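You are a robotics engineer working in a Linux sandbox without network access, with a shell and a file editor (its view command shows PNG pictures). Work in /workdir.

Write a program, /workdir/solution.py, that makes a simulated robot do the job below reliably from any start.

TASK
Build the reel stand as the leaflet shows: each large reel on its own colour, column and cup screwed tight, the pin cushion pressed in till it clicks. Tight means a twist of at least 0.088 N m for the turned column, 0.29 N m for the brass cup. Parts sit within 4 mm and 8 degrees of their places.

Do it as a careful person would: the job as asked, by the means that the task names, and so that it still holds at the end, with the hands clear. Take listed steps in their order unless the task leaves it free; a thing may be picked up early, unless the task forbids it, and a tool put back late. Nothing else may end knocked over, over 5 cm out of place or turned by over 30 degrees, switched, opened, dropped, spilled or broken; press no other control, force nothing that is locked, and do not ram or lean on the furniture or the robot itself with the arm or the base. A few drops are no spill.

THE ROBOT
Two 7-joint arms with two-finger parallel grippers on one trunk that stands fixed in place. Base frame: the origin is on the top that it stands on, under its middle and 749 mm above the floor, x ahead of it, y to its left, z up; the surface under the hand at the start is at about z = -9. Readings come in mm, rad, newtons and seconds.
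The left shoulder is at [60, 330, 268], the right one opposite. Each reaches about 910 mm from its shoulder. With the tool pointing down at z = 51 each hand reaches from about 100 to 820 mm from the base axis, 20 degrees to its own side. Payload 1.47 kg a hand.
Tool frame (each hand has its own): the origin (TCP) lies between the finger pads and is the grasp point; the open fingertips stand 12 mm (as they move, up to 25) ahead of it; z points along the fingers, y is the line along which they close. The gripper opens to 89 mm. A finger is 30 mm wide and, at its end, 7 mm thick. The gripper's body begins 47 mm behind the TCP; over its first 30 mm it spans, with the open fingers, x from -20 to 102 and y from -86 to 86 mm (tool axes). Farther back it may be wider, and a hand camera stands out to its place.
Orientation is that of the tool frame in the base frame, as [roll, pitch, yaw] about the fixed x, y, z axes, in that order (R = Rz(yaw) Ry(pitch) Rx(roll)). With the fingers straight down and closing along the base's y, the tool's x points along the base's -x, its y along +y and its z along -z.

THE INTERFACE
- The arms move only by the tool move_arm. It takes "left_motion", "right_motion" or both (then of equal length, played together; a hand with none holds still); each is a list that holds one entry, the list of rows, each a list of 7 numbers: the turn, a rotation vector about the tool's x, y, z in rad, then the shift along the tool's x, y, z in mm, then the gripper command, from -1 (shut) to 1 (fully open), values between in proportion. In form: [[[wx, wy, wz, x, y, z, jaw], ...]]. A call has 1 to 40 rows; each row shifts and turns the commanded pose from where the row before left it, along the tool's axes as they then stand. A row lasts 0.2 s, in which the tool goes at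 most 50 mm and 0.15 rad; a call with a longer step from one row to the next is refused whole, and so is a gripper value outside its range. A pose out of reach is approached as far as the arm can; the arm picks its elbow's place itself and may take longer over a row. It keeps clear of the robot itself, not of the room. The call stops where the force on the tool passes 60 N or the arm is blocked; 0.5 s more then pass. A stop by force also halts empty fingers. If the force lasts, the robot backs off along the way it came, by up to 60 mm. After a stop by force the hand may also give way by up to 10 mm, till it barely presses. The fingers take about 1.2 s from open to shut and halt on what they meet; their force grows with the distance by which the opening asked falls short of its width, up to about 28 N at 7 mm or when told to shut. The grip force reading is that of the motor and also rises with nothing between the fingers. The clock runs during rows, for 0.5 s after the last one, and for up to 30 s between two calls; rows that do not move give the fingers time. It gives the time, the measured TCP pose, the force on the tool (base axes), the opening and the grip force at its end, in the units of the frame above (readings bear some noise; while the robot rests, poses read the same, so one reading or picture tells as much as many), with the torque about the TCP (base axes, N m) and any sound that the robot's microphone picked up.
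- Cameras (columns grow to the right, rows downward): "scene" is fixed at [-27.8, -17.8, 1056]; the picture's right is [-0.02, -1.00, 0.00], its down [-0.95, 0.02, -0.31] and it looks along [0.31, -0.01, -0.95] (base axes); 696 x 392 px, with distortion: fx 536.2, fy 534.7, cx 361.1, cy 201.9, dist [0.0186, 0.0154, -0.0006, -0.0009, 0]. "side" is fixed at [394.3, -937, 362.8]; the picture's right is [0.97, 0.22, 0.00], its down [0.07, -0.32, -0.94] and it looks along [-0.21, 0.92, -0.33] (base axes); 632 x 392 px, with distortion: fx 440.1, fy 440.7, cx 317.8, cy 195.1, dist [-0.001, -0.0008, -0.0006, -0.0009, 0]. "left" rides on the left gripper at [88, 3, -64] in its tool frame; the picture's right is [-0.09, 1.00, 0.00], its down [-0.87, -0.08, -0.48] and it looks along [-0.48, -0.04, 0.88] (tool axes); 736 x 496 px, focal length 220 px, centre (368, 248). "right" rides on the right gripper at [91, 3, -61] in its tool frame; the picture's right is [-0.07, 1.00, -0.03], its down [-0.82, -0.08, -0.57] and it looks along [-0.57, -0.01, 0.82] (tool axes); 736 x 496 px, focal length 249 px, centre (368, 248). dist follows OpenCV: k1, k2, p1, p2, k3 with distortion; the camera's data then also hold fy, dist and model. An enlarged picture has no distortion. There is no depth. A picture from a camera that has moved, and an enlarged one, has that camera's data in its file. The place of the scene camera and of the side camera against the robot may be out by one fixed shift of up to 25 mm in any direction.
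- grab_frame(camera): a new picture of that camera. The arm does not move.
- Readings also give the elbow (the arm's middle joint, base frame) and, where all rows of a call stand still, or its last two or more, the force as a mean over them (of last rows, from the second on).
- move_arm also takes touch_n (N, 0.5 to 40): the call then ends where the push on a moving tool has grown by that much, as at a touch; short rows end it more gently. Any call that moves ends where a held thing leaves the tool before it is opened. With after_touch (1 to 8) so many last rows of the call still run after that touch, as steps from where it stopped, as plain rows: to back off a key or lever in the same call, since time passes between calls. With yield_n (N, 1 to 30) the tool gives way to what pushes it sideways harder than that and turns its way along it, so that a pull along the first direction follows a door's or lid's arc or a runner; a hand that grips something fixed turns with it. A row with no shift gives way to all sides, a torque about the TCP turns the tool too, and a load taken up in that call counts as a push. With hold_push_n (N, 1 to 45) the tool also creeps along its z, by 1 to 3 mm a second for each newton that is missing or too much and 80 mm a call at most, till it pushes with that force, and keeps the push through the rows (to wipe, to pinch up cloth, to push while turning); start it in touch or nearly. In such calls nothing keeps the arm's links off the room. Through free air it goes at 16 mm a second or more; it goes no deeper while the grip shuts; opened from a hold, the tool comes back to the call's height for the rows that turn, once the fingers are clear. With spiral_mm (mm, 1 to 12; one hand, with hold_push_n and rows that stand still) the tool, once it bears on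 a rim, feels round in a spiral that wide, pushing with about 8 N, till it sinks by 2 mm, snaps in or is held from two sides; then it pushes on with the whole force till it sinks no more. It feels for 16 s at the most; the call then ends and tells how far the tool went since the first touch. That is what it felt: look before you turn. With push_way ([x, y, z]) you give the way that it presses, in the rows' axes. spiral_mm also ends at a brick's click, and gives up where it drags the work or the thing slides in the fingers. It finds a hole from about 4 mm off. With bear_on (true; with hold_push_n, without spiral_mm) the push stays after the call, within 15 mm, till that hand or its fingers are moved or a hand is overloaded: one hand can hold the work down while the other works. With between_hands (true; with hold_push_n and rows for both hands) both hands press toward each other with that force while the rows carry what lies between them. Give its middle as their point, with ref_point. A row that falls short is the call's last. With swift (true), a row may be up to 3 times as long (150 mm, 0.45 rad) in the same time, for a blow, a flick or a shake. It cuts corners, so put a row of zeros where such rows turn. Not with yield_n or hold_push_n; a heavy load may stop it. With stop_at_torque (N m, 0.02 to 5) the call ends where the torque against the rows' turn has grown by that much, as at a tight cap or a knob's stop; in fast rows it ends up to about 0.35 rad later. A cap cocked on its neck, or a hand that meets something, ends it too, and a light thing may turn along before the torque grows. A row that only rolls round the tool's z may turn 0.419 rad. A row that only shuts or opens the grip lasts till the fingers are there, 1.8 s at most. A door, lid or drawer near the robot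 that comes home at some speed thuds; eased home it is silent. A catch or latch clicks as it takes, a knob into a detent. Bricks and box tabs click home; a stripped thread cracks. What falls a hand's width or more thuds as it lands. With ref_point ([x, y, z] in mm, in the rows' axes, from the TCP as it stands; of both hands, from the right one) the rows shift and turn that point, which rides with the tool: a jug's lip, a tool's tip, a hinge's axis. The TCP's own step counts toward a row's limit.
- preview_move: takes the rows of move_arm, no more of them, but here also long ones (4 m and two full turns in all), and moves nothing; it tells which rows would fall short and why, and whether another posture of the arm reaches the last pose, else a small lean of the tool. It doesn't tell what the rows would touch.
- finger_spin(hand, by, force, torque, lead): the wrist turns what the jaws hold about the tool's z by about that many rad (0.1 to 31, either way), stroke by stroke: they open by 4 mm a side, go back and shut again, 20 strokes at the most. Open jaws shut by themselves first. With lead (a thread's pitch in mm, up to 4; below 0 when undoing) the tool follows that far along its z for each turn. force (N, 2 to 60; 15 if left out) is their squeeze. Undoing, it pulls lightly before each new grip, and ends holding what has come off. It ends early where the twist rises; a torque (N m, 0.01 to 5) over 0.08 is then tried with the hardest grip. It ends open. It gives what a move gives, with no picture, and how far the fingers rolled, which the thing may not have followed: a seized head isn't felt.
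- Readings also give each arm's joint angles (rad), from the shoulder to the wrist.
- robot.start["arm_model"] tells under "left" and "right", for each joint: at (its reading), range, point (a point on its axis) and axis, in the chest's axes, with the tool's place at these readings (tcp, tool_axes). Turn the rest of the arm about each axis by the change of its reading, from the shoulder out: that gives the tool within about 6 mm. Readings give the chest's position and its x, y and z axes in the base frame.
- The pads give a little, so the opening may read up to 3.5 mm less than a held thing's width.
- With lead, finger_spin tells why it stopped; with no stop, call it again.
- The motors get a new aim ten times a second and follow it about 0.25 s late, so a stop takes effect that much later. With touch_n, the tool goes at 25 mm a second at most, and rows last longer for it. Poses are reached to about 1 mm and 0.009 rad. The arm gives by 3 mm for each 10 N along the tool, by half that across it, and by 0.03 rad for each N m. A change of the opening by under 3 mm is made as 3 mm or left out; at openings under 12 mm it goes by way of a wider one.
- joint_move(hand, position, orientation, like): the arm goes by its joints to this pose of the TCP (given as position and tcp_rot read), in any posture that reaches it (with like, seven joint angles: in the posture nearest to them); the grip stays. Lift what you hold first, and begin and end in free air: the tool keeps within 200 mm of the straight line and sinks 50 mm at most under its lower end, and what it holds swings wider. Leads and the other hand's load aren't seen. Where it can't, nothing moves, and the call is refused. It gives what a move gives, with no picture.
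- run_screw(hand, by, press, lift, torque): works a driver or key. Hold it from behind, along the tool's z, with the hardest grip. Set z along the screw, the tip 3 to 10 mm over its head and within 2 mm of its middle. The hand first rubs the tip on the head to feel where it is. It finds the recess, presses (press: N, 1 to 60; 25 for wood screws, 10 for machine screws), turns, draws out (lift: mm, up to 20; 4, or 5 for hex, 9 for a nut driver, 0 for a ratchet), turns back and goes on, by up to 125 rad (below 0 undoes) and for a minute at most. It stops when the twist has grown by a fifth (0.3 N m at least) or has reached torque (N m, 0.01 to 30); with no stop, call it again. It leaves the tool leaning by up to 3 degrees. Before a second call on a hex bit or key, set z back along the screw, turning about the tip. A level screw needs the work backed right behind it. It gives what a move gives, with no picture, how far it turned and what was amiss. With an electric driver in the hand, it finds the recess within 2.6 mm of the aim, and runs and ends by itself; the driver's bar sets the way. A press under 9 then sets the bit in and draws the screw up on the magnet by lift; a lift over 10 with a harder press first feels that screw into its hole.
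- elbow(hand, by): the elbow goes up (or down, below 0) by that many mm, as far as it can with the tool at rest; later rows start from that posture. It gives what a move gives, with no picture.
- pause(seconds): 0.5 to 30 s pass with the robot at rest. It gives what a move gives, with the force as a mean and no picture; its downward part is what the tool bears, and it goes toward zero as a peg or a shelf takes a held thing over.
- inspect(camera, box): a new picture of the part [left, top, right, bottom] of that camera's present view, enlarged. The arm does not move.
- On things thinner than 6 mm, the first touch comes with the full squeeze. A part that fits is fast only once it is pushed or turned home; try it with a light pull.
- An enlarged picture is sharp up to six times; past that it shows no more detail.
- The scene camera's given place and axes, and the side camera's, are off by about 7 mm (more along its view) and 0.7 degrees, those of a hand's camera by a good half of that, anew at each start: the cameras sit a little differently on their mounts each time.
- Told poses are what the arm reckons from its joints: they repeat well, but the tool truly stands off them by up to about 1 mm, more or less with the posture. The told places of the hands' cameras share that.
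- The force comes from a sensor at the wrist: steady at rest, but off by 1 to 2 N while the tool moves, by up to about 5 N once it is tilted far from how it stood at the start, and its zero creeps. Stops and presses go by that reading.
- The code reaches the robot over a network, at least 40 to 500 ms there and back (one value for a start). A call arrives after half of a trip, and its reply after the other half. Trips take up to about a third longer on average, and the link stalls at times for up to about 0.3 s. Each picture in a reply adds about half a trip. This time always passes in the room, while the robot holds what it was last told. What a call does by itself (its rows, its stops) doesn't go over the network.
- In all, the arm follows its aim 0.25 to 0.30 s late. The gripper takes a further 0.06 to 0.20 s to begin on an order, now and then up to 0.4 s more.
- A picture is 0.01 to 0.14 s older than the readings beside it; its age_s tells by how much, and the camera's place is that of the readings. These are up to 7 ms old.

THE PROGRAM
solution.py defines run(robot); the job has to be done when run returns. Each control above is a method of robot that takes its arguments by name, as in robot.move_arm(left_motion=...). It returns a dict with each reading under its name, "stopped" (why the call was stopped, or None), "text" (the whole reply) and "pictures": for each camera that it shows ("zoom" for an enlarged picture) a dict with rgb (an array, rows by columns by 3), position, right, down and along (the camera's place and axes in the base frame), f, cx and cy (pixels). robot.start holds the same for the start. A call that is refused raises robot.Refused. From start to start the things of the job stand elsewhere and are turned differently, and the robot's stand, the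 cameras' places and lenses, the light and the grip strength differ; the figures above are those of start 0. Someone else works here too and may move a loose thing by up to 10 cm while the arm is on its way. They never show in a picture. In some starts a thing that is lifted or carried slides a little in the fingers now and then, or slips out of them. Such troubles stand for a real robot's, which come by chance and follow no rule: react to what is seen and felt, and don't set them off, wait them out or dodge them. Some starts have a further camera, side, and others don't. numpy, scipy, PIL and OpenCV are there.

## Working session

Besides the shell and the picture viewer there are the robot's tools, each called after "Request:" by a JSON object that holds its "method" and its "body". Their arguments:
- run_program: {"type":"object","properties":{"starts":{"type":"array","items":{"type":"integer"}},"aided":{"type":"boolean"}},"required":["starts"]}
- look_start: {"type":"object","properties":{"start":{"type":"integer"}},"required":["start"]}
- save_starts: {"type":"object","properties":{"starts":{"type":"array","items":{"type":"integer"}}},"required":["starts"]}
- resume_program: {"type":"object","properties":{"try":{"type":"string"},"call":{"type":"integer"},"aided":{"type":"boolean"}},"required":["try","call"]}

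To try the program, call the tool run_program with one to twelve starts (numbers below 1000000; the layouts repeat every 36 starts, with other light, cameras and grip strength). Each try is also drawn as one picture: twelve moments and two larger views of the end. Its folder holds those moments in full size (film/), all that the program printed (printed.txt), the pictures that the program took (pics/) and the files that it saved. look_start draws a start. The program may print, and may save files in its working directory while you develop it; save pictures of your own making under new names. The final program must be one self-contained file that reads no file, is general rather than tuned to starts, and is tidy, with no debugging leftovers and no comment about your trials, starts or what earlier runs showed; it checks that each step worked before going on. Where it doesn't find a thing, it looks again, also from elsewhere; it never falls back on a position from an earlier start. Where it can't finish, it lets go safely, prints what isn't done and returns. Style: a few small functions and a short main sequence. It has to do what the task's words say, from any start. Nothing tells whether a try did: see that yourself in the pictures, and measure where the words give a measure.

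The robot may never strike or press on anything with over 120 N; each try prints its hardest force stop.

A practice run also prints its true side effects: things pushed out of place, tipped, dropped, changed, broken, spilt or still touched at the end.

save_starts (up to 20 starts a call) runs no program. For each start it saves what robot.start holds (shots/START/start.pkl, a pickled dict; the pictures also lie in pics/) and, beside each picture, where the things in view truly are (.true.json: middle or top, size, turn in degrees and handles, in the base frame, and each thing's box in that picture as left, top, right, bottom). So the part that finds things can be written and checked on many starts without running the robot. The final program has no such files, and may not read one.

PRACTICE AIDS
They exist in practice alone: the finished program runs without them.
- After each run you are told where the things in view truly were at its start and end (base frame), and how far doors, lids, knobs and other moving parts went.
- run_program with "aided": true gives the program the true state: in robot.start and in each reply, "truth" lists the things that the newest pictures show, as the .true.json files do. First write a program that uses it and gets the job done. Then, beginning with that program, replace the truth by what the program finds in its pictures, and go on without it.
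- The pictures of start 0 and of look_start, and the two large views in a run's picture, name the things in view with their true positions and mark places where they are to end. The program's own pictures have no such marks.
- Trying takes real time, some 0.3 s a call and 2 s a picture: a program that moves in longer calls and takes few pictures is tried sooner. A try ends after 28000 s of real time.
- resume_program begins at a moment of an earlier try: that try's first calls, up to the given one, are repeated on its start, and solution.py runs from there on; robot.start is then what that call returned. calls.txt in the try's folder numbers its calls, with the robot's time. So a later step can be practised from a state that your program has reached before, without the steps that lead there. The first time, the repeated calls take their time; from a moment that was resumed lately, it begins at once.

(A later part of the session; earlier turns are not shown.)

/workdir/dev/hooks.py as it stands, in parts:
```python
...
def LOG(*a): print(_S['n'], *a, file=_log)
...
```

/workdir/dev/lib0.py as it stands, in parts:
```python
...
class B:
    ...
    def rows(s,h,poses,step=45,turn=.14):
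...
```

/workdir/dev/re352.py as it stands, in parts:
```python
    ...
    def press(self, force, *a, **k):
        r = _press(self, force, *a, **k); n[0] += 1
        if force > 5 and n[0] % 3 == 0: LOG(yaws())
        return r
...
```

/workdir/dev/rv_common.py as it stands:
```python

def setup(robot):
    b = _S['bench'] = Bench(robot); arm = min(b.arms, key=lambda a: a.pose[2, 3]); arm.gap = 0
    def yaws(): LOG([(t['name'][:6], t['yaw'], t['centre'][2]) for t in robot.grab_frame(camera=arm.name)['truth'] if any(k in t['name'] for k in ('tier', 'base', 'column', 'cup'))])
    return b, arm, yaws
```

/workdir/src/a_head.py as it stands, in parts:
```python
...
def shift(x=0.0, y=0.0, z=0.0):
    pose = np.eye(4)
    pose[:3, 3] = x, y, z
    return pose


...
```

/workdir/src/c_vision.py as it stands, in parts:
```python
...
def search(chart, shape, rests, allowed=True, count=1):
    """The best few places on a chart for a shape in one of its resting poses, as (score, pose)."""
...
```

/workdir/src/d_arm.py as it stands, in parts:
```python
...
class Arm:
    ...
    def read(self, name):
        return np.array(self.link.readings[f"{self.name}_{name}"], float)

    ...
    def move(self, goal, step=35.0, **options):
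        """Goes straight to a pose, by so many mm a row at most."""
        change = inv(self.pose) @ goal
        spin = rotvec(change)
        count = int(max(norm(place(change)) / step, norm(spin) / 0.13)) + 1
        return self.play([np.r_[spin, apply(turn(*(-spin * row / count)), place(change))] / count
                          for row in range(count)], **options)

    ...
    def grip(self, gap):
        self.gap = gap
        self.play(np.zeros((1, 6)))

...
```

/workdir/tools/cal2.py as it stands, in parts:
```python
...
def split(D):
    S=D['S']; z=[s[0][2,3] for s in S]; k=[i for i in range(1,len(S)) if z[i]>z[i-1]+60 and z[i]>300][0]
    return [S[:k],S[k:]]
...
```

Request:
{"method": "resume_program", "body": {"try": "056_start352", "call": 651, "aided": true}}

```text
start 352: the program ran to its end; ended at 1017 s after 5 calls; force stops 0; side effects: rs cup is still touched; picture: runs/057_start352/film.png
truly, at the start (base frame, mm): reel stand base middle [270.0, 60.0, 27.0], turned -97.0 degrees; large red reel middle [426.0, -314.0, 21.0], turned 69.0 degrees; large yellow reel middle [94.0, 144.0, 21.0], turned 32.0 degrees; large green reel middle [167.0, 179.0, 21.0], turned 100.0 degrees; large blue reel middle [291.0, 222.0, 21.0], turned 131.0 degrees; large pink reel middle [293.0, 382.0, 21.0], turned -110.0 degrees; upper tier middle [171.0, -140.0, 13.0], turned 36.0 degrees; brass pin middle [403.0, -92.0, 27.0], turned -97.0 degrees; small white reel middle [501.0, 298.0, 14.0], turned -136.0 degrees; brass pin middle [396.0, -128.0, 27.0], turned 114.0 degrees; small white reel middle [397.0, 407.0, 14.0], turned -11.0 degrees; brass pin middle [388.0, -165.0, 27.0], turned -121.0 degrees; small white reel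 middle [317.0, -128.0, 14.0], turned -119.0 degrees; brass pin middle [381.0, -202.0, 27.0], turned -89.0 degrees; small white reel middle [314.0, -304.0, 14.0], turned 178.0 degrees; turned column middle [380.0, 232.0, 14.0], turned -163.0 degrees
truly, at the end (base frame, mm): reel stand base middle [271.0, 59.0, 27.0], turned -97.0 degrees; large red reel middle [210.0, 68.0, 40.0], turned 116.0 degrees; large yellow reel middle [245.0, 2.0, 40.0], turned -118.0 degrees; large green reel middle [317.0, 16.0, 40.0], turned 139.0 degrees; large blue reel middle [326.0, 88.0, 40.0], turned 130.0 degrees; large pink reel middle [260.0, 120.0, 40.0], turned -177.0 degrees; upper tier middle [271.0, 59.0, 107.0], turned 83.0 degrees; brass pin middle [403.0, -92.0, 27.0], turned -97.0 degrees; small white reel middle [501.0, 298.0, 14.0], turned -136.0 degrees; brass pin middle [396.0, -128.0, 27.0], turned 114.0 degrees; small white reel middle [397.0, 407.0, 14.0], turned -11.0 degrees; brass pin middle [388.0, -165.0, 27.0], turned -121.0 degrees; small white reel middle [317.0, -128.0, 14.0], turned -119.0 degrees; brass pin middle [381.0, -202.0, 27.0], turned -89.0 degrees; small white reel middle [314.0, -304.0, 14.0], turned 178.0 degrees; turned column middle [271.0, 59.0, 75.0], turned -61.0 degrees
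```

```bash
cd /workdir; cat runs/057_start352/log.txt
```

```text
2 [{'name': 'upper tier', 'centre': [271.0, 58.0, 107.0], 'size': [127.0, 127.0, 29.0], 'yaw': 83.0, 'tilt': 0, 'foot_top_z': [92.0, 121.0]}, {'name': 'turned column', 'centre': [271.0, 59.0, 75.0], 'size': [31.0, 31.0, 114.0], 'yaw': -61.0, 'tilt': 0, 'foot_top_z': [17.0, 132.0]}]
3       l p [271.1, 58.8, 163.2] j7 0.73 F [1.0, 0.9, 4.2] Tz 0.42 o 44.5 g 27.4  
3 [('reel s', -97.0, 27.0), ('upper ', 83.0, 107.0), ('turned', -61.0, 75.0)]
```

```bash
cd /workdir; cat > dev/rv.py <<'EOF'

def run(robot):
    b, arm, yaws = setup(robot)
    arm.press(8, 6, 0); yaws()
    for _ in range(14):
        arm.press(8, 2, 0.02); yaws(); LOG(arm.read('ft_torque').tolist())
        if arm.read('ft_torque')[2] > 0.3: break
EOF
tools/mk dev/hooks.py dev/rv_common.py dev/rv.py
```

```text
1574 /workdir/solution.py
```

Request:
{"method": "resume_program", "body": {"try": "056_start352", "call": 651, "aided": true}}

```text
start 352: the program ran to its end; ended at 1027 s after 16 calls; force stops 0; side effects: rs cup is still touched; picture: runs/058_start352/film.png
truly, at the start (base frame, mm): reel stand base middle [270.0, 60.0, 27.0], turned -97.0 degrees; large red reel middle [426.0, -314.0, 21.0], turned 69.0 degrees; large yellow reel middle [94.0, 144.0, 21.0], turned 32.0 degrees; large green reel middle [167.0, 179.0, 21.0], turned 100.0 degrees; large blue reel middle [291.0, 222.0, 21.0], turned 131.0 degrees; large pink reel middle [293.0, 382.0, 21.0], turned -110.0 degrees; upper tier middle [171.0, -140.0, 13.0], turned 36.0 degrees; brass pin middle [403.0, -92.0, 27.0], turned -97.0 degrees; small white reel middle [501.0, 298.0, 14.0], turned -136.0 degrees; brass pin middle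 [396.0, -128.0, 27.0], turned 114.0 degrees; small white reel middle [397.0, 407.0, 14.0], turned -11.0 degrees; brass pin middle [388.0, -165.0, 27.0], turned -121.0 degrees; small white reel middle [317.0, -128.0, 14.0], turned -119.0 degrees; brass pin middle [381.0, -202.0, 27.0], turned -89.0 degrees; small white reel middle [314.0, -304.0, 14.0], turned 178.0 degrees; turned column middle [380.0, 232.0, 14.0], turned -163.0 degrees
truly, at the end (base frame, mm): reel stand base middle [271.0, 59.0, 27.0], turned -97.0 degrees; large red reel middle [210.0, 68.0, 40.0], turned 116.0 degrees; large yellow reel middle [245.0, 2.0, 40.0], turned -118.0 degrees; large green reel middle [317.0, 16.0, 40.0], turned 139.0 degrees; large blue reel middle [326.0, 88.0, 40.0], turned 130.0 degrees; large pink reel middle [260.0, 120.0, 40.0], turned -177.0 degrees; upper tier middle [272.0, 58.0, 107.0], turned 83.0 degrees; brass pin middle [403.0, -92.0, 27.0], turned -97.0 degrees; small white reel middle [501.0, 298.0, 14.0], turned -136.0 degrees; brass pin middle [396.0, -128.0, 27.0], turned 114.0 degrees; small white reel middle [397.0, 407.0, 14.0], turned -11.0 degrees; brass pin middle [388.0, -165.0, 27.0], turned -121.0 degrees; small white reel middle [317.0, -128.0, 14.0], turned -119.0 degrees; brass pin middle [381.0, -202.0, 27.0], turned -89.0 degrees; small white reel middle [314.0, -304.0, 14.0], turned 178.0 degrees; turned column middle [271.0, 59.0, 75.0], turned -61.0 degrees
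```

```bash
cd /workdir; cat runs/058_start352/log.txt
```

```text
3       l p [271.1, 58.7, 163.2] j7 0.977 F [0.0, 1.9, 6.7] Tz 0.03 o 44.5 g 27.4  
3 [('reel s', -97.0, 27.0), ('upper ', 83.0, 107.0), ('turned', -61.0, 75.0)]
4       l p [271.2, 58.7, 163.2] j7 0.942 F [-0.4, 2.5, 8.4] Tz 0.1 o 44.5 g 27.5  
4 [('reel s', -97.0, 27.0), ('upper ', 83.0, 107.0), ('turned', -61.0, 75.0)]
4 [-0.02, 0.08, 0.1]
5       l p [271.2, 58.7, 163.2] j7 0.915 F [-0.6, 2.6, 8.4] Tz 0.13 o 44.5 g 27.4  
5 [('reel s', -97.0, 27.0), ('upper ', 83.0, 107.0), ('turned', -61.0, 75.0)]
5 [-0.01, 0.09, 0.13]
6       l p [271.2, 58.7, 163.2] j7 0.876 F [-0.5, 2.6, 8.6] Tz 0.18 o 44.5 g 27.1  
6 [('reel s', -97.0, 27.0), ('upper ', 83.0, 107.0), ('turned', -61.0, 75.0)]
6 [-0.02, 0.09, 0.18]
7       l p [271.3, 58.7, 163.2] j7 0.84 F [-1.3, 3.5, 8.7] Tz 0.24 o 44.5 g 28.1  
7 [('reel s', -97.0, 27.0), ('upper ', 83.0, 107.0), ('turned', -61.0, 75.0)]
7 [-0.15, -0.09, 0.24]
8       l p [271.3, 58.7, 163.2] j7 0.806 F [-1.2, 2.3, 8.9] Tz 0.29 o 44.5 g 27.7  
8 [('reel s', -97.0, 27.0), ('upper ', 83.0, 107.0), ('turned', -61.0, 75.0)]
8 [0.01, 0.03, 0.29]
9       l p [271.4, 58.7, 163.2] j7 0.777 F [-1.7, 2.4, 8.9] Tz 0.33 o 44.5 g 27.2  
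9 [('reel s', -97.0, 27.0), ('upper ', 83.0, 107.0), ('turned', -61.0, 75.0)]
9 [-0.13, -0.1, 0.33]
```

```bash
cd /workdir; cat > dev/rv.py <<'EOF'

def run(robot):
    b, arm, yaws = setup(robot)
    for cycle in range(24):
        force = (8, 8, 4)[cycle % 3]; T = []
        for _ in range(20):
            arm.press(force, 2, 0.02); T.append(float(arm.read('ft_torque')[2]))
            if T[-1] > 0.11: break
        LOG('CYCLE', cycle, force, T, arm.read('joint angles')[6]); yaws()
        arm.press(4, 2, -0.06 - 0.003 * (cycle % 7)); yaws()
EOF
tools/mk dev/hooks.py dev/rv_common.py dev/rv.py
```

```text
1577 /workdir/solution.py
```

Request:
{"method": "resume_program", "body": {"try": "056_start352", "call": 651, "aided": true}}

```text
start 352: the program ran to its end; ended at 1173 s after 163 calls; force stops 0; side effects: rs cup is still touched; picture: runs/059_start352/film.png
truly, at the start (base frame, mm): reel stand base middle [270.0, 60.0, 27.0], turned -97.0 degrees; large red reel middle [426.0, -314.0, 21.0], turned 69.0 degrees; large yellow reel middle [94.0, 144.0, 21.0], turned 32.0 degrees; large green reel middle [167.0, 179.0, 21.0], turned 100.0 degrees; large blue reel middle [291.0, 222.0, 21.0], turned 131.0 degrees; large pink reel middle [293.0, 382.0, 21.0], turned -110.0 degrees; upper tier middle [171.0, -140.0, 13.0], turned 36.0 degrees; brass pin middle [403.0, -92.0, 27.0], turned -97.0 degrees; small white reel middle [501.0, 298.0, 14.0], turned -136.0 degrees; brass pin middle [396.0, -128.0, 27.0], turned 114.0 degrees; small white reel middle [397.0, 407.0, 14.0], turned -11.0 degrees; brass pin middle [388.0, -165.0, 27.0], turned -121.0 degrees; small white reel middle [317.0, -128.0, 14.0], turned -119.0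 degrees; brass pin middle [381.0, -202.0, 27.0], turned -89.0 degrees; small white reel middle [314.0, -304.0, 14.0], turned 178.0 degrees; turned column middle [380.0, 232.0, 14.0], turned -163.0 degrees
truly, at the end (base frame, mm): reel stand base middle [271.0, 59.0, 27.0], turned -98.0 degrees; large red reel middle [210.0, 67.0, 40.0], turned 116.0 degrees; large yellow reel middle [244.0, 2.0, 40.0], turned -119.0 degrees; large green reel middle [316.0, 16.0, 40.0], turned 139.0 degrees; large blue reel middle [326.0, 87.0, 40.0], turned 130.0 degrees; large pink reel middle [260.0, 120.0, 40.0], turned -177.0 degrees; upper tier middle [272.0, 58.0, 107.0], turned 87.0 degrees; brass pin middle [403.0, -92.0, 27.0], turned -97.0 degrees; small white reel middle [501.0, 298.0, 14.0], turned -136.0 degrees; brass pin middle [396.0, -128.0, 27.0], turned 114.0 degrees; small white reel middle [397.0, 407.0, 14.0], turned -11.0 degrees; brass pin middle [388.0, -165.0, 27.0], turned -121.0 degrees; small white reel middle [317.0, -128.0, 14.0], turned -119.0 degrees; brass pin middle [381.0, -202.0, 27.0], turned -89.0 degrees; small white reel middle [314.0, -304.0, 14.0], turned 178.0 degrees; turned column middle [271.0, 59.0, 75.0], turned -55.0 degrees
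```

```bash
cd /workdir; grep -v " l p " runs/059_start352/log.txt | sed "s/('reel s', //; s/, 27.0), ('upper ',//; s/, 107.0), ('turned',//; s/, 75.0)//"
```

```text
6 CYCLE 0 8 [0.06, 0.07, 0.06, 0.25] 0.841
6 [-97.0 81.0 -61.0]
7 [-97.0 87.0 -55.0]
10 CYCLE 1 8 [0.07, 0.07, 0.19] 0.84
10 [-97.0 81.0 -61.0]
11 [-97.0 88.0 -55.0]
15 CYCLE 2 4 [0.07, 0.06, 0.07, 0.28] 0.819
15 [-97.0 81.0 -61.0]
16 [-97.0 87.0 -55.0]
20 CYCLE 3 8 [0.07, 0.07, 0.07, 0.34] 0.792
20 [-97.0 81.0 -61.0]
21 [-97.0 88.0 -54.0]
25 CYCLE 4 8 [0.07, 0.07, 0.08, 0.38] 0.775
25 [-97.0 81.0 -61.0]
26 [-97.0 88.0 -54.0]
30 CYCLE 5 4 [0.08, 0.08, 0.07, 0.38] 0.764
30 [-97.0 81.0 -61.0]
31 [-97.0 88.0 -54.0]
35 CYCLE 6 8 [0.07, 0.07, 0.06, 0.39] 0.757
35 [-97.0 81.0 -61.0]
36 [-97.0 88.0 -54.0]
40 CYCLE 7 8 [0.07, 0.07, 0.07, 0.39] 0.754
40 [-97.0 81.0 -61.0]
41 [-97.0 87.0 -55.0]
44 CYCLE 8 4 [0.07, 0.07, 0.28] 0.756
44 [-97.0 81.0 -61.0]
45 [-97.0 87.0 -55.0]
49 CYCLE 9 8 [0.07, 0.07, 0.09, 0.44] 0.733
49 [-97.0 81.0 -61.0]
50 [-97.0 87.0 -55.0]
53 CYCLE 10 8 [0.08, 0.08, 0.21] 0.733
53 [-97.0 81.0 -61.0]
54 [-97.0 88.0 -54.0]
58 CYCLE 11 4 [0.07, 0.08, 0.07, 0.47] 0.726
58 [-97.0 81.0 -62.0]
59 [-97.0 87.0 -55.0]
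63 CYCLE 12 8 [0.08, 0.07, 0.08, 0.49] 0.712
63 [-97.0 81.0 -62.0]
64 [-97.0 88.0 -54.0]
68 CYCLE 13 8 [0.07, 0.07, 0.07, 0.49] 0.709
68 [-97.0 81.0 -62.0]
69 [-97.0 88.0 -54.0]
73 CYCLE 14 4 [0.08, 0.08, 0.08, 0.5] 0.703
73 [-97.0 80.0 -62.0]
74 [-97.0 86.0 -56.0]
77 CYCLE 15 8 [0.07, 0.07, 0.45] 0.702
77 [-97.0 80.0 -62.0]
78 [-97.0 87.0 -55.0]
81 CYCLE 16 8 [0.08, 0.08, 0.18] 0.705
81 [-97.0 81.0 -62.0]
82 [-97.0 87.0 -55.0]
86 CYCLE 17 4 [0.08, 0.07, 0.07, 0.53] 0.691
86 [-97.0 80.0 -62.0]
87 [-97.0 87.0 -55.0]
91 CYCLE 18 8 [0.07, 0.07, 0.09, 0.6] 0.67
91 [-97.0 80.0 -62.0]
92 [-97.0 87.0 -55.0]
96 CYCLE 19 8 [0.08, 0.07, 0.08, 0.65] 0.658
96 [-97.0 80.0 -62.0]
97 [-97.0 88.0 -54.0]
101 CYCLE 20 4 [0.06, 0.07, 0.08, 0.62] 0.651
101 [-97.0 80.0 -62.0]
102 [-98.0 88.0 -54.0]
106 CYCLE 21 8 [0.07, 0.08, 0.08, 0.64] 0.649
106 [-98.0 80.0 -62.0]
107 [-98.0 86.0 -56.0]
110 CYCLE 22 8 [0.07, 0.07, 0.46] 0.648
110 [-98.0 80.0 -62.0]
111 [-98.0 86.0 -56.0]
114 CYCLE 23 4 [0.07, 0.07, 0.36] 0.646
114 [-98.0 80.0 -62.0]
115 [-98.0 87.0 -55.0]
```

```bash
cd /workdir; grep " l p " runs/059_start352/log.txt | sed -n '1,12p;100,113p'; cat > dev/rv.py <<'EOF'

def run(robot):
    b, arm, yaws = setup(robot)
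    arm.grip(89); yaws()
    arm.move(shift(z=-50) @ arm.pose, 3, touch_n=3); yaws()
    arm.press(30, 10); zero = arm.read('ft_torque')[2]
    for k in range(14):
        arm.press(30, 2, 0.015)
        if k % 2: yaws()
        if arm.read('ft_torque')[2] - zero > 0.6: break
    yaws()
    for k in range(14):
        arm.press(30, 2, -0.015)
        if k % 2: yaws()
EOF
tools/mk dev/hooks.py dev/rv_common.py dev/rv.py
```

```text
3       l p [271.1, 58.8, 163.1] j7 0.946 F [0.3, 1.8, 6.2] Tz 0.06 o 44.5 g 27.5  
4       l p [271.2, 58.7, 163.1] j7 0.909 F [-0.8, 2.4, 8.7] Tz 0.07 o 44.5 g 27.5  
5       l p [271.3, 58.7, 163.1] j7 0.873 F [-0.1, 2.5, 6.2] Tz 0.06 o 44.5 g 27.4  
6       l p [271.2, 58.7, 163.1] j7 0.841 F [-0.4, 2.7, 8.7] Tz 0.25 o 44.5 g 28.4  
7       l p [271.2, 58.7, 163.2] j7 0.937 F [1.0, 1.3, 3.8] Tz -0.11 o 44.5 g 27.7  
8       l p [271.2, 58.7, 163.1] j7 0.909 F [-0.3, 2.8, 8.8] Tz 0.07 o 44.5 g 27.9  
9       l p [271.1, 58.7, 163.2] j7 0.873 F [0.4, 2.2, 6.2] Tz 0.07 o 44.5 g 27.4  
10       l p [271.2, 58.7, 163.1] j7 0.84 F [-0.8, 2.7, 8.5] Tz 0.19 o 44.5 g 28.1  
11       l p [271.1, 58.8, 163.2] j7 0.944 F [1.1, 1.1, 3.9] Tz -0.11 o 44.5 g 27.6  
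12       l p [271.3, 58.7, 163.2] j7 0.916 F [0.6, 1.5, 3.7] Tz 0.07 o 44.5 g 27.7  
13       l p [271.1, 58.8, 163.2] j7 0.881 F [1.4, 1.0, 3.7] Tz 0.06 o 44.5 g 27.8  
14       l p [271.1, 58.8, 163.2] j7 0.843 F [0.8, 1.2, 4.0] Tz 0.07 o 44.5 g 28.3  
102       l p [271.2, 58.3, 163.3] j7 0.77 F [1.2, 1.5, 3.9] Tz -0.09 o 44.5 g 27.9  
103       l p [271.2, 58.3, 163.3] j7 0.74 F [-0.6, 2.3, 8.9] Tz 0.07 o 44.5 g 27.3  
104       l p [271.1, 58.4, 163.3] j7 0.709 F [1.2, 0.6, 5.3] Tz 0.08 o 44.5 g 27.7  
105       l p [271.2, 58.3, 163.3] j7 0.674 F [-1.0, 3.2, 8.8] Tz 0.08 o 44.5 g 27.3  
106       l p [271.3, 58.3, 163.3] j7 0.649 F [-1.5, 2.5, 8.3] Tz 0.64 o 44.5 g 27.3  
107       l p [271.2, 58.3, 163.3] j7 0.74 F [0.3, 1.1, 4.0] Tz -0.1 o 44.5 g 27.5  
108       l p [271.1, 58.4, 163.3] j7 0.707 F [1.0, 0.9, 7.2] Tz 0.07 o 44.5 g 27.7  
109       l p [271.2, 58.3, 163.3] j7 0.674 F [-0.6, 2.5, 8.8] Tz 0.07 o 44.5 g 27.3  
110       l p [271.2, 58.4, 163.3] j7 0.648 F [0.0, 2.0, 6.3] Tz 0.46 o 44.5 g 27.6  
111       l p [271.2, 58.3, 163.3] j7 0.742 F [0.3, 1.0, 4.0] Tz -0.1 o 44.5 g 27.3  
112       l p [271.2, 58.3, 163.3] j7 0.71 F [0.4, 0.6, 3.4] Tz 0.07 o 44.5 g 27.4  
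113       l p [271.1, 58.3, 163.3] j7 0.677 F [0.4, 1.8, 6.3] Tz 0.07 o 44.5 g 27.5  
114       l p [271.1, 58.4, 163.3] j7 0.646 F [1.0, 1.0, 3.8] Tz 0.36 o 44.5 g 27.4  
115       l p [271.2, 58.3, 163.3] j7 0.749 F [0.4, 1.2, 4.0] Tz -0.1 o 44.5 g 27.6  
1581 /workdir/solution.py
```

Request:
{"method": "resume_program", "body": {"try": "056_start352", "call": 666, "aided": true}}

```text
start 352: the program ran to its end; ended at 1068 s after 36 calls; force stops 0; side effects: rs tier is still touched; picture: runs/060_start352/film.png
truly, at the start (base frame, mm): reel stand base middle [270.0, 60.0, 27.0], turned -97.0 degrees; large red reel middle [426.0, -314.0, 21.0], turned 69.0 degrees; large yellow reel middle [94.0, 144.0, 21.0], turned 32.0 degrees; large green reel middle [167.0, 179.0, 21.0], turned 100.0 degrees; large blue reel middle [291.0, 222.0, 21.0], turned 131.0 degrees; large pink reel middle [293.0, 382.0, 21.0], turned -110.0 degrees; upper tier middle [171.0, -140.0, 13.0], turned 36.0 degrees; brass pin middle [403.0, -92.0, 27.0], turned -97.0 degrees; small white reel middle [501.0, 298.0, 14.0], turned -136.0 degrees; brass pin middle [396.0, -128.0, 27.0], turned 114.0 degrees; small white reel middle [397.0, 407.0, 14.0], turned -11.0 degrees; brass pin middle [388.0, -165.0, 27.0], turned -121.0 degrees; small white reel middle [317.0, -128.0, 14.0], turned -119.0 degrees; brass pin middle [381.0, -202.0, 27.0], turned -89.0 degrees; small white reel middle [314.0, -304.0, 14.0], turned 178.0 degrees; turned column middle [380.0, 232.0, 14.0], turned -163.0 degrees
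truly, at the end (base frame, mm): reel stand base middle [271.0, 59.0, 27.0], turned -97.0 degrees; large red reel middle [210.0, 67.0, 40.0], turned 116.0 degrees; large yellow reel middle [245.0, 2.0, 40.0], turned -118.0 degrees; large green reel middle [317.0, 16.0, 40.0], turned 139.0 degrees; large blue reel middle [326.0, 88.0, 40.0], turned 130.0 degrees; large pink reel middle [260.0, 120.0, 40.0], turned -177.0 degrees; upper tier middle [271.0, 58.0, 107.0], turned 99.0 degrees; brass pin middle [403.0, -92.0, 27.0], turned -97.0 degrees; small white reel middle [501.0, 298.0, 14.0], turned -136.0 degrees; brass pin middle [396.0, -128.0, 27.0], turned 114.0 degrees; small white reel middle [397.0, 407.0, 14.0], turned -11.0 degrees; brass pin middle [388.0, -165.0, 27.0], turned -121.0 degrees; small white reel middle [317.0, -128.0, 14.0], turned -119.0 degrees; brass pin middle [381.0, -202.0, 27.0], turned -89.0 degrees; small white reel middle [314.0, -304.0, 14.0], turned 178.0 degrees; turned column middle [271.0, 59.0, 75.0], turned -39.0 degrees
```

```bash
cd /workdir; cat runs/060_start352/log.txt | sed "s/('reel s', //; s/, 27.0), ('upper ',//; s/, 107.0), ('turned',//; s/, 75.0)//"
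```

```text
3 [-97.0 77.0 -61.0]
4       l p [270.1, 59.6, 120.3] j7 0.651 F [-0.1, 0.2, 0.8] Tz 0.0 o 88.9 g 0.6   touch
4 [-97.0 77.0 -61.0]
5       l p [271.0, 57.6, 119.7] j7 0.667 F [-7.5, 6.8, 29.3] Tz -0.01 o 89.7 g 2.0  
6       l p [271.0, 56.8, 119.5] j7 0.658 F [-7.2, 4.6, 27.3] Tz 0.46 o 89.7 g 2.9  
7       l p [271.9, 56.9, 119.2] j7 0.63 F [-6.1, 3.7, 26.7] Tz 0.5 o 90.1 g 3.8  
7 [-97.0 77.0 -61.0]
8       l p [273.0, 56.0, 118.4] j7 0.599 F [-3.5, 3.2, 27.5] Tz 0.47 o 90.8 g 4.9  
9       l p [273.5, 55.2, 118.0] j7 0.574 F [-5.2, 3.3, 29.8] Tz 0.56 o 91.6 g 5.6  
9 [-97.0 76.0 -61.0]
10       l p [273.7, 55.0, 117.9] j7 0.552 F [-4.4, 2.2, 28.9] Tz 0.66 o 91.6 g 5.4  
10 [-97.0 76.0 -61.0]
11       l p [273.7, 54.9, 117.9] j7 0.555 F [-2.6, 2.6, 28.9] Tz -0.05 o 91.6 g 5.4  
12       l p [273.8, 55.1, 117.9] j7 0.585 F [-2.5, 2.4, 29.2] Tz -0.11 o 91.6 g 4.9  
12 [-97.0 78.0 -59.0]
13       l p [273.9, 55.1, 117.9] j7 0.607 F [-2.6, 2.7, 29.1] Tz -0.11 o 91.6 g 6.1  
14       l p [274.0, 55.2, 117.9] j7 0.639 F [-2.2, 2.7, 29.0] Tz -0.09 o 91.6 g 6.0  
14 [-97.0 82.0 -56.0]
15       l p [274.0, 55.0, 117.7] j7 0.665 F [-0.9, 4.4, 29.6] Tz -0.11 o 91.6 g 5.3  
16       l p [274.1, 55.1, 117.7] j7 0.695 F [-1.6, 5.1, 32.0] Tz -0.11 o 91.6 g 5.6  
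16 [-97.0 85.0 -53.0]
17       l p [274.2, 55.4, 117.7] j7 0.721 F [-0.7, 3.9, 29.0] Tz -0.11 o 91.6 g 5.6  
18       l p [274.4, 55.4, 117.7] j7 0.747 F [-1.1, 4.2, 29.2] Tz -0.1 o 91.6 g 5.2  
18 [-97.0 89.0 -49.0]
19       l p [274.5, 55.3, 117.7] j7 0.778 F [-2.3, 5.0, 31.5] Tz -0.1 o 91.6 g 5.3  
20       l p [274.7, 55.6, 117.7] j7 0.803 F [-1.6, 3.7, 29.1] Tz -0.08 o 91.6 g 5.4  
20 [-97.0 92.0 -46.0]
21       l p [274.8, 55.5, 117.7] j7 0.831 F [-0.9, 4.3, 29.5] Tz -0.09 o 91.6 g 6.1  
22       l p [274.8, 55.5, 117.7] j7 0.86 F [0.2, 6.2, 31.8] Tz -0.09 o 91.6 g 6.0  
22 [-97.0 96.0 -42.0]
23       l p [274.9, 55.7, 117.7] j7 0.887 F [0.8, 5.7, 29.9] Tz -0.08 o 91.6 g 5.8  
24       l p [274.9, 55.8, 117.7] j7 0.915 F [0.7, 5.8, 30.0] Tz -0.08 o 91.6 g 5.6  
24 [-97.0 99.0 -39.0]
```

```bash
cd /workdir; cat > /tmp/seq.py <<'EOF'
import glob,re
for f in sorted(glob.glob('runs/0[3-5]*/log.txt')):
    L=open(f).read().split('\n'); on=False; rows=[]; tier=[]
    for l in L:
        if ' PART ' in l: 
            if on: on=2
            if ' PART cup' in l: on=1
        if on==1:
            m=re.search(r'j7 (\S+) F \[(.*?)\] Tz (\S+)',l)
            if m: rows.append((float(m[1]),float(m[3])))
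    if not rows: continue
    out=[]
    for a,b in zip(rows[-11:-1],rows[-10:]):
        out.append(('F' if abs(a[0]-b[0])>.12 else 's')+'%d'%round(100*b[1]))
    print(f[5:-8].replace('_start',':'),' '.join(out))
EOF
python3 /tmp/seq.py | tail -75
```

```text
035:184 F-2 F5 s4 s13 s18 s23 s30 s36 s40 s46
035:199 F1 F3 F4 F2 F12 s24 s30 s32 s44 s50
035:200 F2 F3 F2 F4 F27 s29 s36 s35 s42 s45
035:227 F3 F15 s21 s25 s31 s33 F37 s38 s42 s48
035:244 F2 F3 F4 F16 s22 s27 s32 s39 s45 s50
035:247 s9 s13 s16 s20 s22 s27 s32 s33 s37 s44
040:248 F6 s12 s17 s20 s26 s29 s35 s40 s43 s48
040:250 s23 s22 s25 s16 s5 s9 s28 s35 s43 s46
040:252 s3 s3 s3 s2 s2 F18 s24 s30 s38 s42
040:253 s-3 s0
040:255 s21 s25 s33 s34 s37 s34 s25 s41 s41 s46
040:257 F2 F2 F1 F11 s19 s23 s27 s34 s39 s44
042:249 s20 s26 s21 s14 s14 s26 s30 s38 s40 s44
042:258 s28 s35 s28 s35 s33 s31 s32 s24 s33 s30
042:259 s24 s24 s20 s17 s7 s2 s24 s34 s40 s45
042:260 s26 s21 s24 s19 s10 s18 F38 s39 s43 s45
042:261 s4 F3 F4 F3 F3 F3 F4 F33 s39 s44
042:264 F4 F2 F8 s13 s2 s3 F3 F4 F5 F45
042:265 F1 F1 F11 s16 s17 s22 s29 s35 s37 s43
043:298 s4 F3 F4 F3 F23 s27 s31 s38 s39 s45
043:302 s10 s13 s17 s20 s25 s32 s31 s40 s43 s47
043:303 s22 s22 s14 s15 s26 s31 s33 s40 s41 s47
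043:304 F4 F3 F2 F2 F3 F3 F7 s1 s3 F65
043:306 s21 s26 s30 s35 s35 s32 s18 s23 s38 s45
043:309 s3 F4 F4 F4 F3 F3 F29 s35 s44 s48
043:310 F4 F3 F4 F15 F20 s25 s30 s36 s40 s46
051:288 F3 F3 F3 F3 F3 F3 F4 F35 s43 s47
051:289 s15 s19 s25 s29 s30 s20 s24 s35 s40 s46
051:290 s9 s13 s16 s20 s23 s27 s32 s37 s44 s46
051:312 F9 s13 F16 s21 s27 s29 s36 s41 s42 s48
051:317 F2 F1 s2 F2 F3 F29 s32 s40 s39 s44
051:318 F3 F3 F4 F3 F28 s30 s37 s40 s43 s49
051:322 F4 F11 s15 s17 s25 s28 s34 s37 s43 s47
051:323 F4 F5 F3 F4 F24 s31 s34 s39 s42 s51
052:325 F4 F10 s15 s18 s22 s25 s32 s36 s42 s46
052:326 F2 F2 s2 F1 F21 s26 s30 s34 s40 s46
052:327 F4 F3 F17 s20 s24 s29 s35 s39 s43 s47
052:328 F1 F0 F1 F3 s2 F2 F27 s34 s37 s46
052:329 F3 F3 F3 F3 F3 F3 F4 F38 s43 s49
052:330 F-1 F-1 F-1 F-1 F-2 F23 s29 s35 s39 s47
052:331 F4 F4 F4 F4 F4 F3 F5 F27 s34 s35
054:328 F1 F1 F2 F1 s2 F3 F27 s32 s39 s44
054:332 F3 F2 F23 s28 s30 s35 s44 s35 s36 s45
054:333 s29 s33 s36 s32 s28 s20 s23 s38 s43 s44
054:335 s9 s14 F17 s21 s27 s33 s36 s42 s42 s47
054:336 F1 F2 F3 F2 F3 F2 F2 F2 F3 F47
054:337 F6 F5 F13 s20 s24 s29 s34 s40 s44 s50
054:343 F3 F4 F2 s3 F2 F2 F3 F3 F3 F47
054:344 s25 s27 s27 s14 s21 s30 s35 s38 s41 s47
```

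```bash
cd /workdir; cat > /tmp/seq2.py <<'EOF'
import glob,re
for f in sorted(glob.glob('runs/0[3-5]*/log.txt')):
    L=open(f).read().split('\n'); on=False; out=[]
    for l in L:
        if ' PART ' in l: 
            if on: on=2
            if ' PART cup' in l: on=1
        if on==1:
            if 'locate tier' in l: out.append(l.split()[-1])
            if 'done screw' in l: out.append('|')
    if out: print(f[5:-8].replace('_start',':'),' '.join(out), end=' ;  ')
EOF
python3 /tmp/seq2.py; echo; cat src/f_find.py | sed -n '/^def locate/,/^def /p'; cat src/c_vision.py | sed -n '/^def sweep/,$p' | head -120
```

```text
035:184 -0.2 -0.4 | -0.3 ;  035:199 -0.1 -0.1 | -0.1 ;  035:200 -0.0 0.2 0.0 | -1.1 ;  035:227 -0.4 0.4 | -0.4 ;  035:244 0.2 -0.2 | -0.1 ;  035:247 -0.4 -0.1 | -0.7 ;  040:248 0.9 -0.2 | -0.5 ;  040:250 -1.1 0.3 | -0.5 ;  040:252 0.0 0.2 | -0.3 ;  040:255 0.2 -0.0 | -10.1 ;  040:257 -0.5 0.0 | -0.3 ;  042:249 0.9 0.3 | 0.1 ;  042:258 -0.1 -0.2 0.2 | -23.2 ;  042:259 0.0 -0.3 | -0.4 ;  042:260 0.2 -0.3 | 0.2 ;  042:261 0.2 -0.0 | -0.1 ;  042:264 0.4 0.0 | -6.3 ;  042:265 0.2 0.1 | -0.3 ;  043:298 0.1 -0.0 | -0.6 ;  043:302 0.2 -0.1 | -0.2 ;  043:303 -0.0 -0.2 | -0.6 ;  043:304 0.5 -0.1 | -0.4 ;  043:306 -0.4 -0.1 | -1.5 ;  043:309 0.6 0.1 | -1.2 ;  043:310 -0.3 -0.0 | -0.1 ;  051:288 0.5 -0.4 -0.3 -0.6 -0.7 | 0.0 ;  051:289 -0.4 0.1 0.1 | -0.2 ;  051:290 -0.2 -0.2 -0.4 | -0.2 ;  051:312 -0.4 -0.6 -0.4 | 0.1 ;  051:317 -0.3 -0.1 -0.5 | -0.0 ;  051:318 -0.2 -0.3 -0.3 | 0.2 ;  051:322 0.4 0.3 0.3 | 0.2 ;  051:323 -1.4 0.4 -0.1 | 0.4 ;  052:325 0.4 0.3 0.3 | -0.2 ;  052:326 0.4 0.5 0.4 | -0.2 ;  052:327 -0.8 -0.4 -0.9 | -0.2 ;  052:328 1.0 0.4 0.4 | -0.1 ;  052:329 0.3 0.5 0.6 | -0.6 ;  052:330 -0.0 0.5 0.5 | -0.3 ;  052:331 -0.4 -0.5 -0.3 | -0.5 ;  054:328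 -0.3 -0.5 -0.3 | -0.3 ;  054:332 -0.2 -0.4 0.0 | -0.7 ;  054:333 0.4 -0.3 -0.1 | -0.4 ;  054:335 -0.4 -0.1 0.1 | -0.2 ;  054:336 -0.1 -0.8 -1.1 | 0.3 ;  054:337 -0.0 -0.7 -0.2 | -0.6 ;  054:343 0.2 -0.4 -0.1 | 0.1 ;  054:344 0.8 0.6 0.8 | -0.3 ;  
def locate(bench, arm, thing):
    """A close look at a thing that should be about where it was last seen. Gives its pose."""
    pose, pivot, span, slack = thing.pose, shift(*thing.middle), 10, (2, 2, 0, 0, 0, 0.05)
    view = arm.look(thing.shape, pose, 18)
    view.screens = bench.screens(thing.middle, thing)
    unmoved = fit(view, thing.looks, pose, pivot, slack)
    if thing in (bench.base, bench.deck):
        spin = pi / 5 if thing is bench.base else pi / 4
        pose, span = sweep(view, bench.crown(thing).moved(-thing.seat), pose, pivot, (10, 10, 0, 0, 0, spin)), 4
        view.screens = [(shape, pose @ inv(thing.pose) @ at) for shape, at in view.screens]
    pose = sweep(view, thing.looks, pose, pivot, (span, span, 0, 0, 0, span / 80))
    pose, quality = max(fit(view, thing.looks, pose, pivot, slack), unmoved, key=lambda found: found[1])
    if quality < thing.proof:
        raise Failed(f"the {thing.name} is not where it was seen")
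    return pose
def sweep(view, shape, guess, pivot, spans):
    """Of a grid of poses around the guess, the one whose outline agrees best with the picture."""
    points, tangents = view.outline(shape, guess, 160)
    if len(points) < 10:
        return guess
    shrink = np.clip(round(norm(place(view.pose) - place(pivot)) / view.focal / 0.7, 1), 0.2, 1)
    field, dashes = view.edges(shrink), apply(inv(pivot), [points, points + 0.1 * tangents])
    steps = np.repeat([1.0, 1.5 / norm(dashes, axis=2).max()], 3)
    grids = [step * np.arange(-int(span / step), int(span / step) + 1) for span, step in zip(spans, steps)]
    shifts, results = np.array(list(product(*grids[:3]))), []
    for angles in product(*grids[3:]):
        starts, ends = apply(pivot @ turn(*angles), dashes)
        wanted = np.exp(2j * np.angle(view.project(ends) - view.project(starts)))
        pixels = (view.project(starts + shifts[:, None] @ pivot[:3, :3].T) + 0.5 + 0.5j) * shrink
        cells = np.ravel_multi_index((pixels.imag.astype(int), pixels.real.astype(int)), field.shape, "clip")
        scores = (field.take(cells) * (wanted - 0.5 * wanted.mean())).real.mean(1)
        results.append((scores.max() - 0.02 * norm(angles), *shifts[scores.argmax()], *angles))
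    return pivoted(guess, pivot, nudge(max(results)[1:]))


def search(chart, shape, rests, allowed=True, count=1):
    """The best few places on a chart for a shape in one of its resting poses, as (score, pose)."""
    best = np.zeros(chart.shape, np.float32)
    which = np.zeros(best.shape, int)
    for index, rest in enumerate(rests):
        points, tangents = outline(shape, rest, (0.1, 0, 3000), 120)
        level = abs(tangents[:, 2]) < 0.9
        score = chart.match(points[level], tangents[level]) * allowed
        which[score > best] = index
        best = np.maximum(best, score)
    found = []
    for _ in range(count):
        cell = np.unravel_index(best.argmax(), best.shape)
        found.append((best[cell], shift(*chart.cells[cell]) @ rests[which[cell]]))
        best[norm(chart.cells - chart.cells[cell], axis=2) < 18] = 0
    return found


def search_sizes(chart, shape, rests, scales, allowed=True):
    """The best place for a shape of unknown size, as (score, pose, scale)."""
    return max(((*search(chart, shape.moved(scale=scale), rests, allowed)[0], scale) for scale in scales),
               key=lambda found: found[0])


def facing(views, point):
    """The few views that show a point best."""
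    showing = [view for view in views if view.border(view.project(point)) > 15]
    return sorted(showing, key=lambda view: norm(place(view.pose) - point))[:3]


def hue(views, points):
    """Red and blue against green at some points, with each picture's colour cast taken out."""
    colours = [np.median(view.colours(view.project(points[None]))[0], 0) - np.median(view.image, (0, 1))
               for view in facing(views, points.mean(0))]
    red, green, blue = np.mean(colours or [np.zeros(3)], 0)
    return np.array([red - green, blue - green])
```

```bash
cd /workdir; cat > /tmp/seq3.py <<'EOF'
import sys,re
for f in sys.argv[2:]:
    L=open(f'runs/{f}/log.txt').read().split('\n'); on=False; rows=[]
    for l in L:
        if ' PART ' in l: 
            if on: on=2
            if ' PART '+sys.argv[1] in l: on=1
        if on==1:
            m=re.search(r'p \[.*, (\S+)\] j7 (\S+) F \[(.*?)\] Tz (\S+) o (\S+)',l)
            if m: rows.append((float(m[2]),float(m[4]),float(m[1]),[float(x) for x in m[3].split(',')]))
    out=[]
    for a,b in zip(rows[:-1],rows[1:]):
        out.append(('\n   z%.1f '%b[2] if abs(a[0]-b[0])>1 else 'F' if abs(a[0]-b[0])>.12 else 's')+'%d'%round(100*b[1])+('(dz%.1f)'%(b[2]-a[2]) if abs(b[2]-a[2])>.35 else ''))
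    print(f,' '.join(out))
EOF
python3 /tmp/seq3.py cup 040_start255 042_start258 042_start264 043_start304 040_start250 042_start259 054_start336; python3 /tmp/seq3.py column 054_start336 054_start337 054_start343
```

```text
040_start255 s-1(dz-119.8) 
   z150.1 -5(dz63.2) s-3(dz-6.3) F-1(dz9.8) s0 F2 F1 F1 F1 F3 s2 s2 F0 F2 F0 F1 F0 F1 F0 F1 F0 F1 F0 F0 F2 
   z152.6 2 s1 F1 F0 F0 F1 F2 F0 F1 F1 F1 F1 F0 F3 s2 s0 F0 F1 F0 F2 F2 F2 
   z151.8 2(dz0.4) s2 F2 F2 F2 F2 F3 F2 F2 F1 F2 F1 F1 F1 F2 F2 F1 F2 F1 F0 
   z151.6 2(dz0.7) s1 F0 F1 F1 F1 F7 s8 s12 s18 s21 s25 s33 s34 s37 s34 s25 s41 s41 s46
042_start258 s-2 s-2 s-3(dz-6.2) 
   z158.3 0(dz0.5) s-2 F0 F-1 F-4 F-2 F0 F-2 F-1 F-1 F-1 F-1 F-1 F-2 F-2 F-2 F-1 F-1 F-1 F-2 
   z156.9 -1 s-2 F-1 F-2 F-1 F-2 F-2 F-5 F-3 F-3 F-1 F-2 F-2 F-3 F-3 F-2 F-2 F-2 F-2 F-4 
   z156.2 -2 s-2 F-2 F-2 F-2 F-2 F-3 F-3 F-3 F-2 F-2 F-3 F-3 F-1 F-5 F-2 F-3 F-2 F-2 F-1 
   z155.5 -2 s-2 F-2 F-2 F-3 F-2 F-2 F-3 F-4 F-2 F-2 F-3 F-2 F-2 F-2 F-2 F3 s8 s13 s18 s21 s28 s30 s34 s28 s35 s28 s35 s33 s31 s32 s24 s33 s30
042_start264 
   z172.2 4(dz0.6) s4 F4 F4 F4 F4 F3 F4 F4 F4 F4 F3 F3 F4 F3 F4 F3 F4 F4 F3 F3 
   z170.3 3(dz-0.4) s3 F4 F4 F3 F4 F4 F3 F3 F4 F4 F4 F4 F4 F4 F4 F4 F4 F4 F4 
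   z169.8 4(dz0.6) s4 F3 F3 F4 F4 F2 F4 F4 F3 F3 F4 F4 F4 F4 F3 F4 F3 F4 F3 
   z168.9 4 s4 F4 F4 F4 F4 F4 F3 F4 F2 F8 s13 s2(dz1.2) s3 F3 F4 F5 F45
043_start304 
   z160.7 4 s3 F3 F3 F4 F2 F0 F2 F2 F3 F3 F3 F3 F3 F3 F3 F4 F3 F2 F3 F3 
   z160.3 3(dz0.6) s3 F3 F3 F3 F3 F3 F2 F3 F4 F4 F2 F3 F3 F3 F2 F3 F4 F3 F3 
   z158.6 4(dz-0.5) s4 F1 F4 F4(dz-0.4) F3 F3 F3 F2 F3 F3 F3 F2 F2 F2 F2 F3 F3 F3 F3 
   z157.8 4(dz0.5) s4 F3 F3 F3 F4 F4 F4 F3 F4 F3 F2 F2 F3 F3 F7 s1 s3 F65(dz-0.5)
040_start250 s2(dz-6.1) 
   z167.6 2(dz-0.4) s2 F2 F2 F2 F2 F2 F2 F2 F2 F3 F2 F3 F1 F2 F2 F2 F1 F2 F2 F2 
   z166.8 2 s2 F2 F2 F3 F1 F2 F3 F2 F2 F2 F1 F2 F2 F2 F2 F2 F3 F3 F3 
   z166.0 2 s3 F2 F1 F2 F2 F2 F2 F2 F2 F2 F2 F1 F3 F2 F2 F2 F3 F3 F2 
   z164.9 2 s2 F1 F10 s18 s23 s22 s25(dz-0.4) s16 s5(dz-0.4) s9 s28 s35 s43 s46
042_start259 
   z160.2 1(dz1.3) s2 F2 F1 F2 F3 F1 F1 F2 F2 F0 F1 F2 F1 F2 F2 F2 F1 F2 F2 F2 
   z159.9 3(dz0.5) s3 s3 s3 s3 s2 s3 s3 s2 s2 s3 s3 s2 s2 s2 s2 s4 s3 s4 s3 s2 s2 s1 s3 s2 s2 s3 s3 s1 s3 s3 s2 s-3 s2 s2 s3 s2 s2 s3 s3 s2 s2 s2 s3 s3 s2 s2 s3 s2 s3 s4 s2 s2 s2 s1 s2 s1 s2 s2 s3 s2 s2 s2 s3 s3 s1 s2 s2 s2 s2 s2 s3 s3 s2 s3 s3 s2 s3 s2 s2 s2 s3 s2 s2 s2 s2 s3 s3 s4 s2 s3 s3 s3 s2 s2 s4 s2 s2 s3 s4 s2 s3 s3 s3 s3 s3 s3 s3 s2 s2 s3 s2 s3 s2 s1 s3 s3 s2 s3 s3 s2 s3 s2 s3 s4 s2 s2 s2 
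   z158.4 0 s0 F2 F3 F3 F2 F4 s2 s3 F3 F2 F1 F4 s3 s2 F3 F3 F3 F2 F3 F3 F2 F9 
   z157.9 15 s18 s20 s24 s24 s20 s17 s7 s2 s24 s34 s40 s45
054_start336 s-5(dz-4.9) 
   z171.4 2(dz-0.4) s3 F3 F1 F3 F3 F2 F2 F2 F1 F3 F2 F3 F1 F1 F2 F2 F2(dz-0.4) F2 F2 F2 
   z170.8 2(dz0.8) s3 F2 F1 F3 F3 F2 F3 F2 F3 F1(dz-0.4) F1 F-1 F3 F2 F2 F2 F1 F3 F2 
   z168.6 1(dz-0.8) s2 F3 F-1 F2 F2 F0 F3 F2 F2 F3 F3 F1 F3 F2 F2 F3 F2 F2 F2 
   z167.5 3 s3 F1 F2 F3 F2 F3 F2 F2 F2 F3 F47
054_start336 
   z109.6 0(dz-0.4) s0 F-1 F1 F0 F1 F1 F1 F0 F-1 F0(dz-0.4) F0 F0 F0 F0 F-1 F1 F-1 F0 F0 
   z109.0 1(dz0.5) s0 F0 F1 F0 F-1 F1 F1 F-1 F0 F0 F-1 F1 F1 F0 F1 F0 F1 F0 F1 
   z108.1 0(dz0.4) s-2 F0 F-1 F3 F2 F0 F1 F1 F-1 F0 F-1 F0 F0 F1 F1 F1 F0(dz-0.4) F2 F0 
   z106.6 1 s2 F1 F0 F1 F2 F2 F2 F2 F0 F4 s7 s7 s8 s9 s11 s10 s10 s9 s19
054_start337 s-5 s-6(dz-9.7) 
   z101.2 1(dz4.8) s2 F2 F3 F1 F1 F1 F2 F2 F2 F2 F2 F1 F2 F2 F1 F2 F2 F2 F2 F2 
   z99.9 2(dz0.4) s1 F2 F2 F1 F2 F1 F1 F1 F1 F1 F2 F-1 F1 F2 F1 F1 F1 F1 F2 
   z98.5 2 s2 F1 F0 F2 F2 F2 F0 F1 F0 F1 F-1 F1 F1 F2 F1 F1 F1 F2 F1 
   z97.0 -1 s0 F1 F-1 F1 F0 F4 F9 s11 s12 s11 s21
054_start343 
   z106.2 2(dz9.5) s2 F2 F2 F2 F1 F2 F2 F2 F2 F2 F1 F1 F2 F2 F1 F2 F1 F0 
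   z105.1 0 s2 F2 F2 F2 F1 F2 F2 F2 F1 F2 F2 F2 F1 F1 F1 F2 F2 F3 F2 
   z104.0 2 s1 F2 F2 F2 F3 F2 F2 F1 F2 F2 F2 F-1 F1 F2 F1 F2 F2 F2 F3 
   z103.0 3 s1 F2 F2 F3 F2 F2 F3 F10 s10 s11 s12 s12 s37
```

```bash
cd /workdir; cat tools/simall; ls tools dev; cat tools/sim.py | head -120
```

```text
export OMP_NUM_THREADS=1 OPENBLAS_NUM_THREADS=1; cd /workdir; printf '%s\n' ${@:-$(ls lay | grep -v _ | sed 's/.pkl//')} | xargs -P2 -n1 python3 tools/sim.py 2>&1 | grep -vE '^[a-z ]+: ' | sort -n
dev:
diag.py
drops.py
dry.py
e1.py
e10.py
e11.py
e12.py
e13.py
e14.py
e15.py
e2.py
e3.py
e4.py
e5.py
e6.py
e7.py
e8.py
e9.py
first.py
holds.py
hooks.py
lib0.py
re302.py
re328.py
re352.py
rv.py
rv_common.py
svonly.py

tools:
cal1.py
cal2.py
dv.py
ed.py
holds.py
lg
mk
mont.py
mosaic.py
off.py
pr
sim.py
simall
sv.py
svall.py
svv.py
tf
tfind.py
truth.py
why.py
# kinematics-only run of the whole job on saved layouts
exec(open('/workdir/tools/off.py').read())
class Kin(Fake):
    def bind(s,b): s.arms={a.name:a for a in b.arms}; s.ext=[]; s.b=b
    def at(s,a,j,gap=None):
        T=a.chain(j)[0]; gap=a.read('opening') if gap is None else gap
        s.ext.append(max(a.limbs(j)[:,1].max()+55,apply(T,a.hull(gap))[:,1].max()))
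        return {a.name+'_position':place(T),a.name+'_tcp_rot':Rotation.from_matrix(T[:3,:3]).as_euler('xyz'),a.name+'_joint angles':j,a.name+'_opening':gap,'text':'snap','stopped':None}
    def joint_move(s,hand,like,**k):
        a=s.arms[hand]
        for j in np.linspace(a.read('joint angles'),like,8): r=s.at(a,j)
        return r
    def preview_move(s,**k): return dict(text='')
    def move_arm(s,**k):
        a=s.arms['left' if 'left_motion' in k else 'right']; T=a.pose; j=a.read('joint angles')
        for row in k[a.name+'_motion'][0]: T=T@shift(*row[3:6])@turn(*row[:3])
        assert a.converge(j,T,-1)
        return s.at(a,j,a.gap or None)
def load(n):
    L=pickle.load(open(f'/workdir/lay/{n}.pkl','rb')); F=Kin(int(str(n).split('_')[0])); b=Bench(F); F.bind(b)
    b.base.pose=L['base']; b.leaflet.pose=L['leaflet']; b.leaflet.shape=LEAFLET.moved(scale=L.get('lscale',1)); b.scale=L['scale']; b.resize(); b.surveys=2
    for _ in range(L['built']-1): b.tick_off()
    for t,p in zip([b.block]+b.loose,L['found']): t.pose=p
    return b,F
locate=lambda b,a,t:t.pose
def take(arm,goal,width): arm.grip(width+14); arm.move(goal); arm.grip(width)
def screw(b,part,*a):
    tool,width=grasp(part,0); arm,g=reach_over(b,part,tool,width+14); return arm
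def press_home(b,part,told): return reach_over(b,part,shift(z=part.height+TIP),0)[0]
def check_seated(*a): pass
def survey(b): raise KeyboardInterrupt
_hover=hover
def hover(b,options,what):
    r=_hover(b,options,what); c=next(o[0] for o in options if o[2] is r[1])
    if c>float(os.environ.get('C',12)): out.append('%s %s (%d,%d) c%.0f/%d%s'%(what.replace('the ',''),r[0].name[0],*place(r[1])[:2],c,sum(o[0]<np.inf for o in options),' l%.1f'%r[3] if len(r)>3 and r[3] is not None else ''))
    return r
def simulate(n,b,F):
    global out; out=[]; t0=time.time()
    for arm in b.arms: arm.move(shift(min(0,420-arm.pose[0,3]),0,max(0,410-arm.pose[2,3]))@arm.pose)
    clear_hands(b); e0=max(F.ext); F.ext.clear(); ymax=max(t.middle[1] for t in b.loose if t.pose is not None)
    while b.loose:
        p=b.loose[0]; m=None if p.pose is None else p.middle[:2].round()
        try: add_part(b,p)
        except KeyboardInterrupt:
            out.append(f'FAIL {p.name} {m}')
            for a in b.arms: a.load=None
        except Failed as e: out.append(f'FAIL2 {e}')
        b.tick_off()
        if '_' in str(n): break
    print(n,'%.0fs'%(time.time()-t0),'ext %.0f %.0f y %.0f b %.0f |'%(e0,max(F.ext or [0]),ymax,b.base.pose[1,3]),'; '.join(out),flush=True)
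if __name__=='__main__' and 'sim.py' in sys.argv[0]:
    for n in sys.argv[1:]: simulate(n,*load(n))
```

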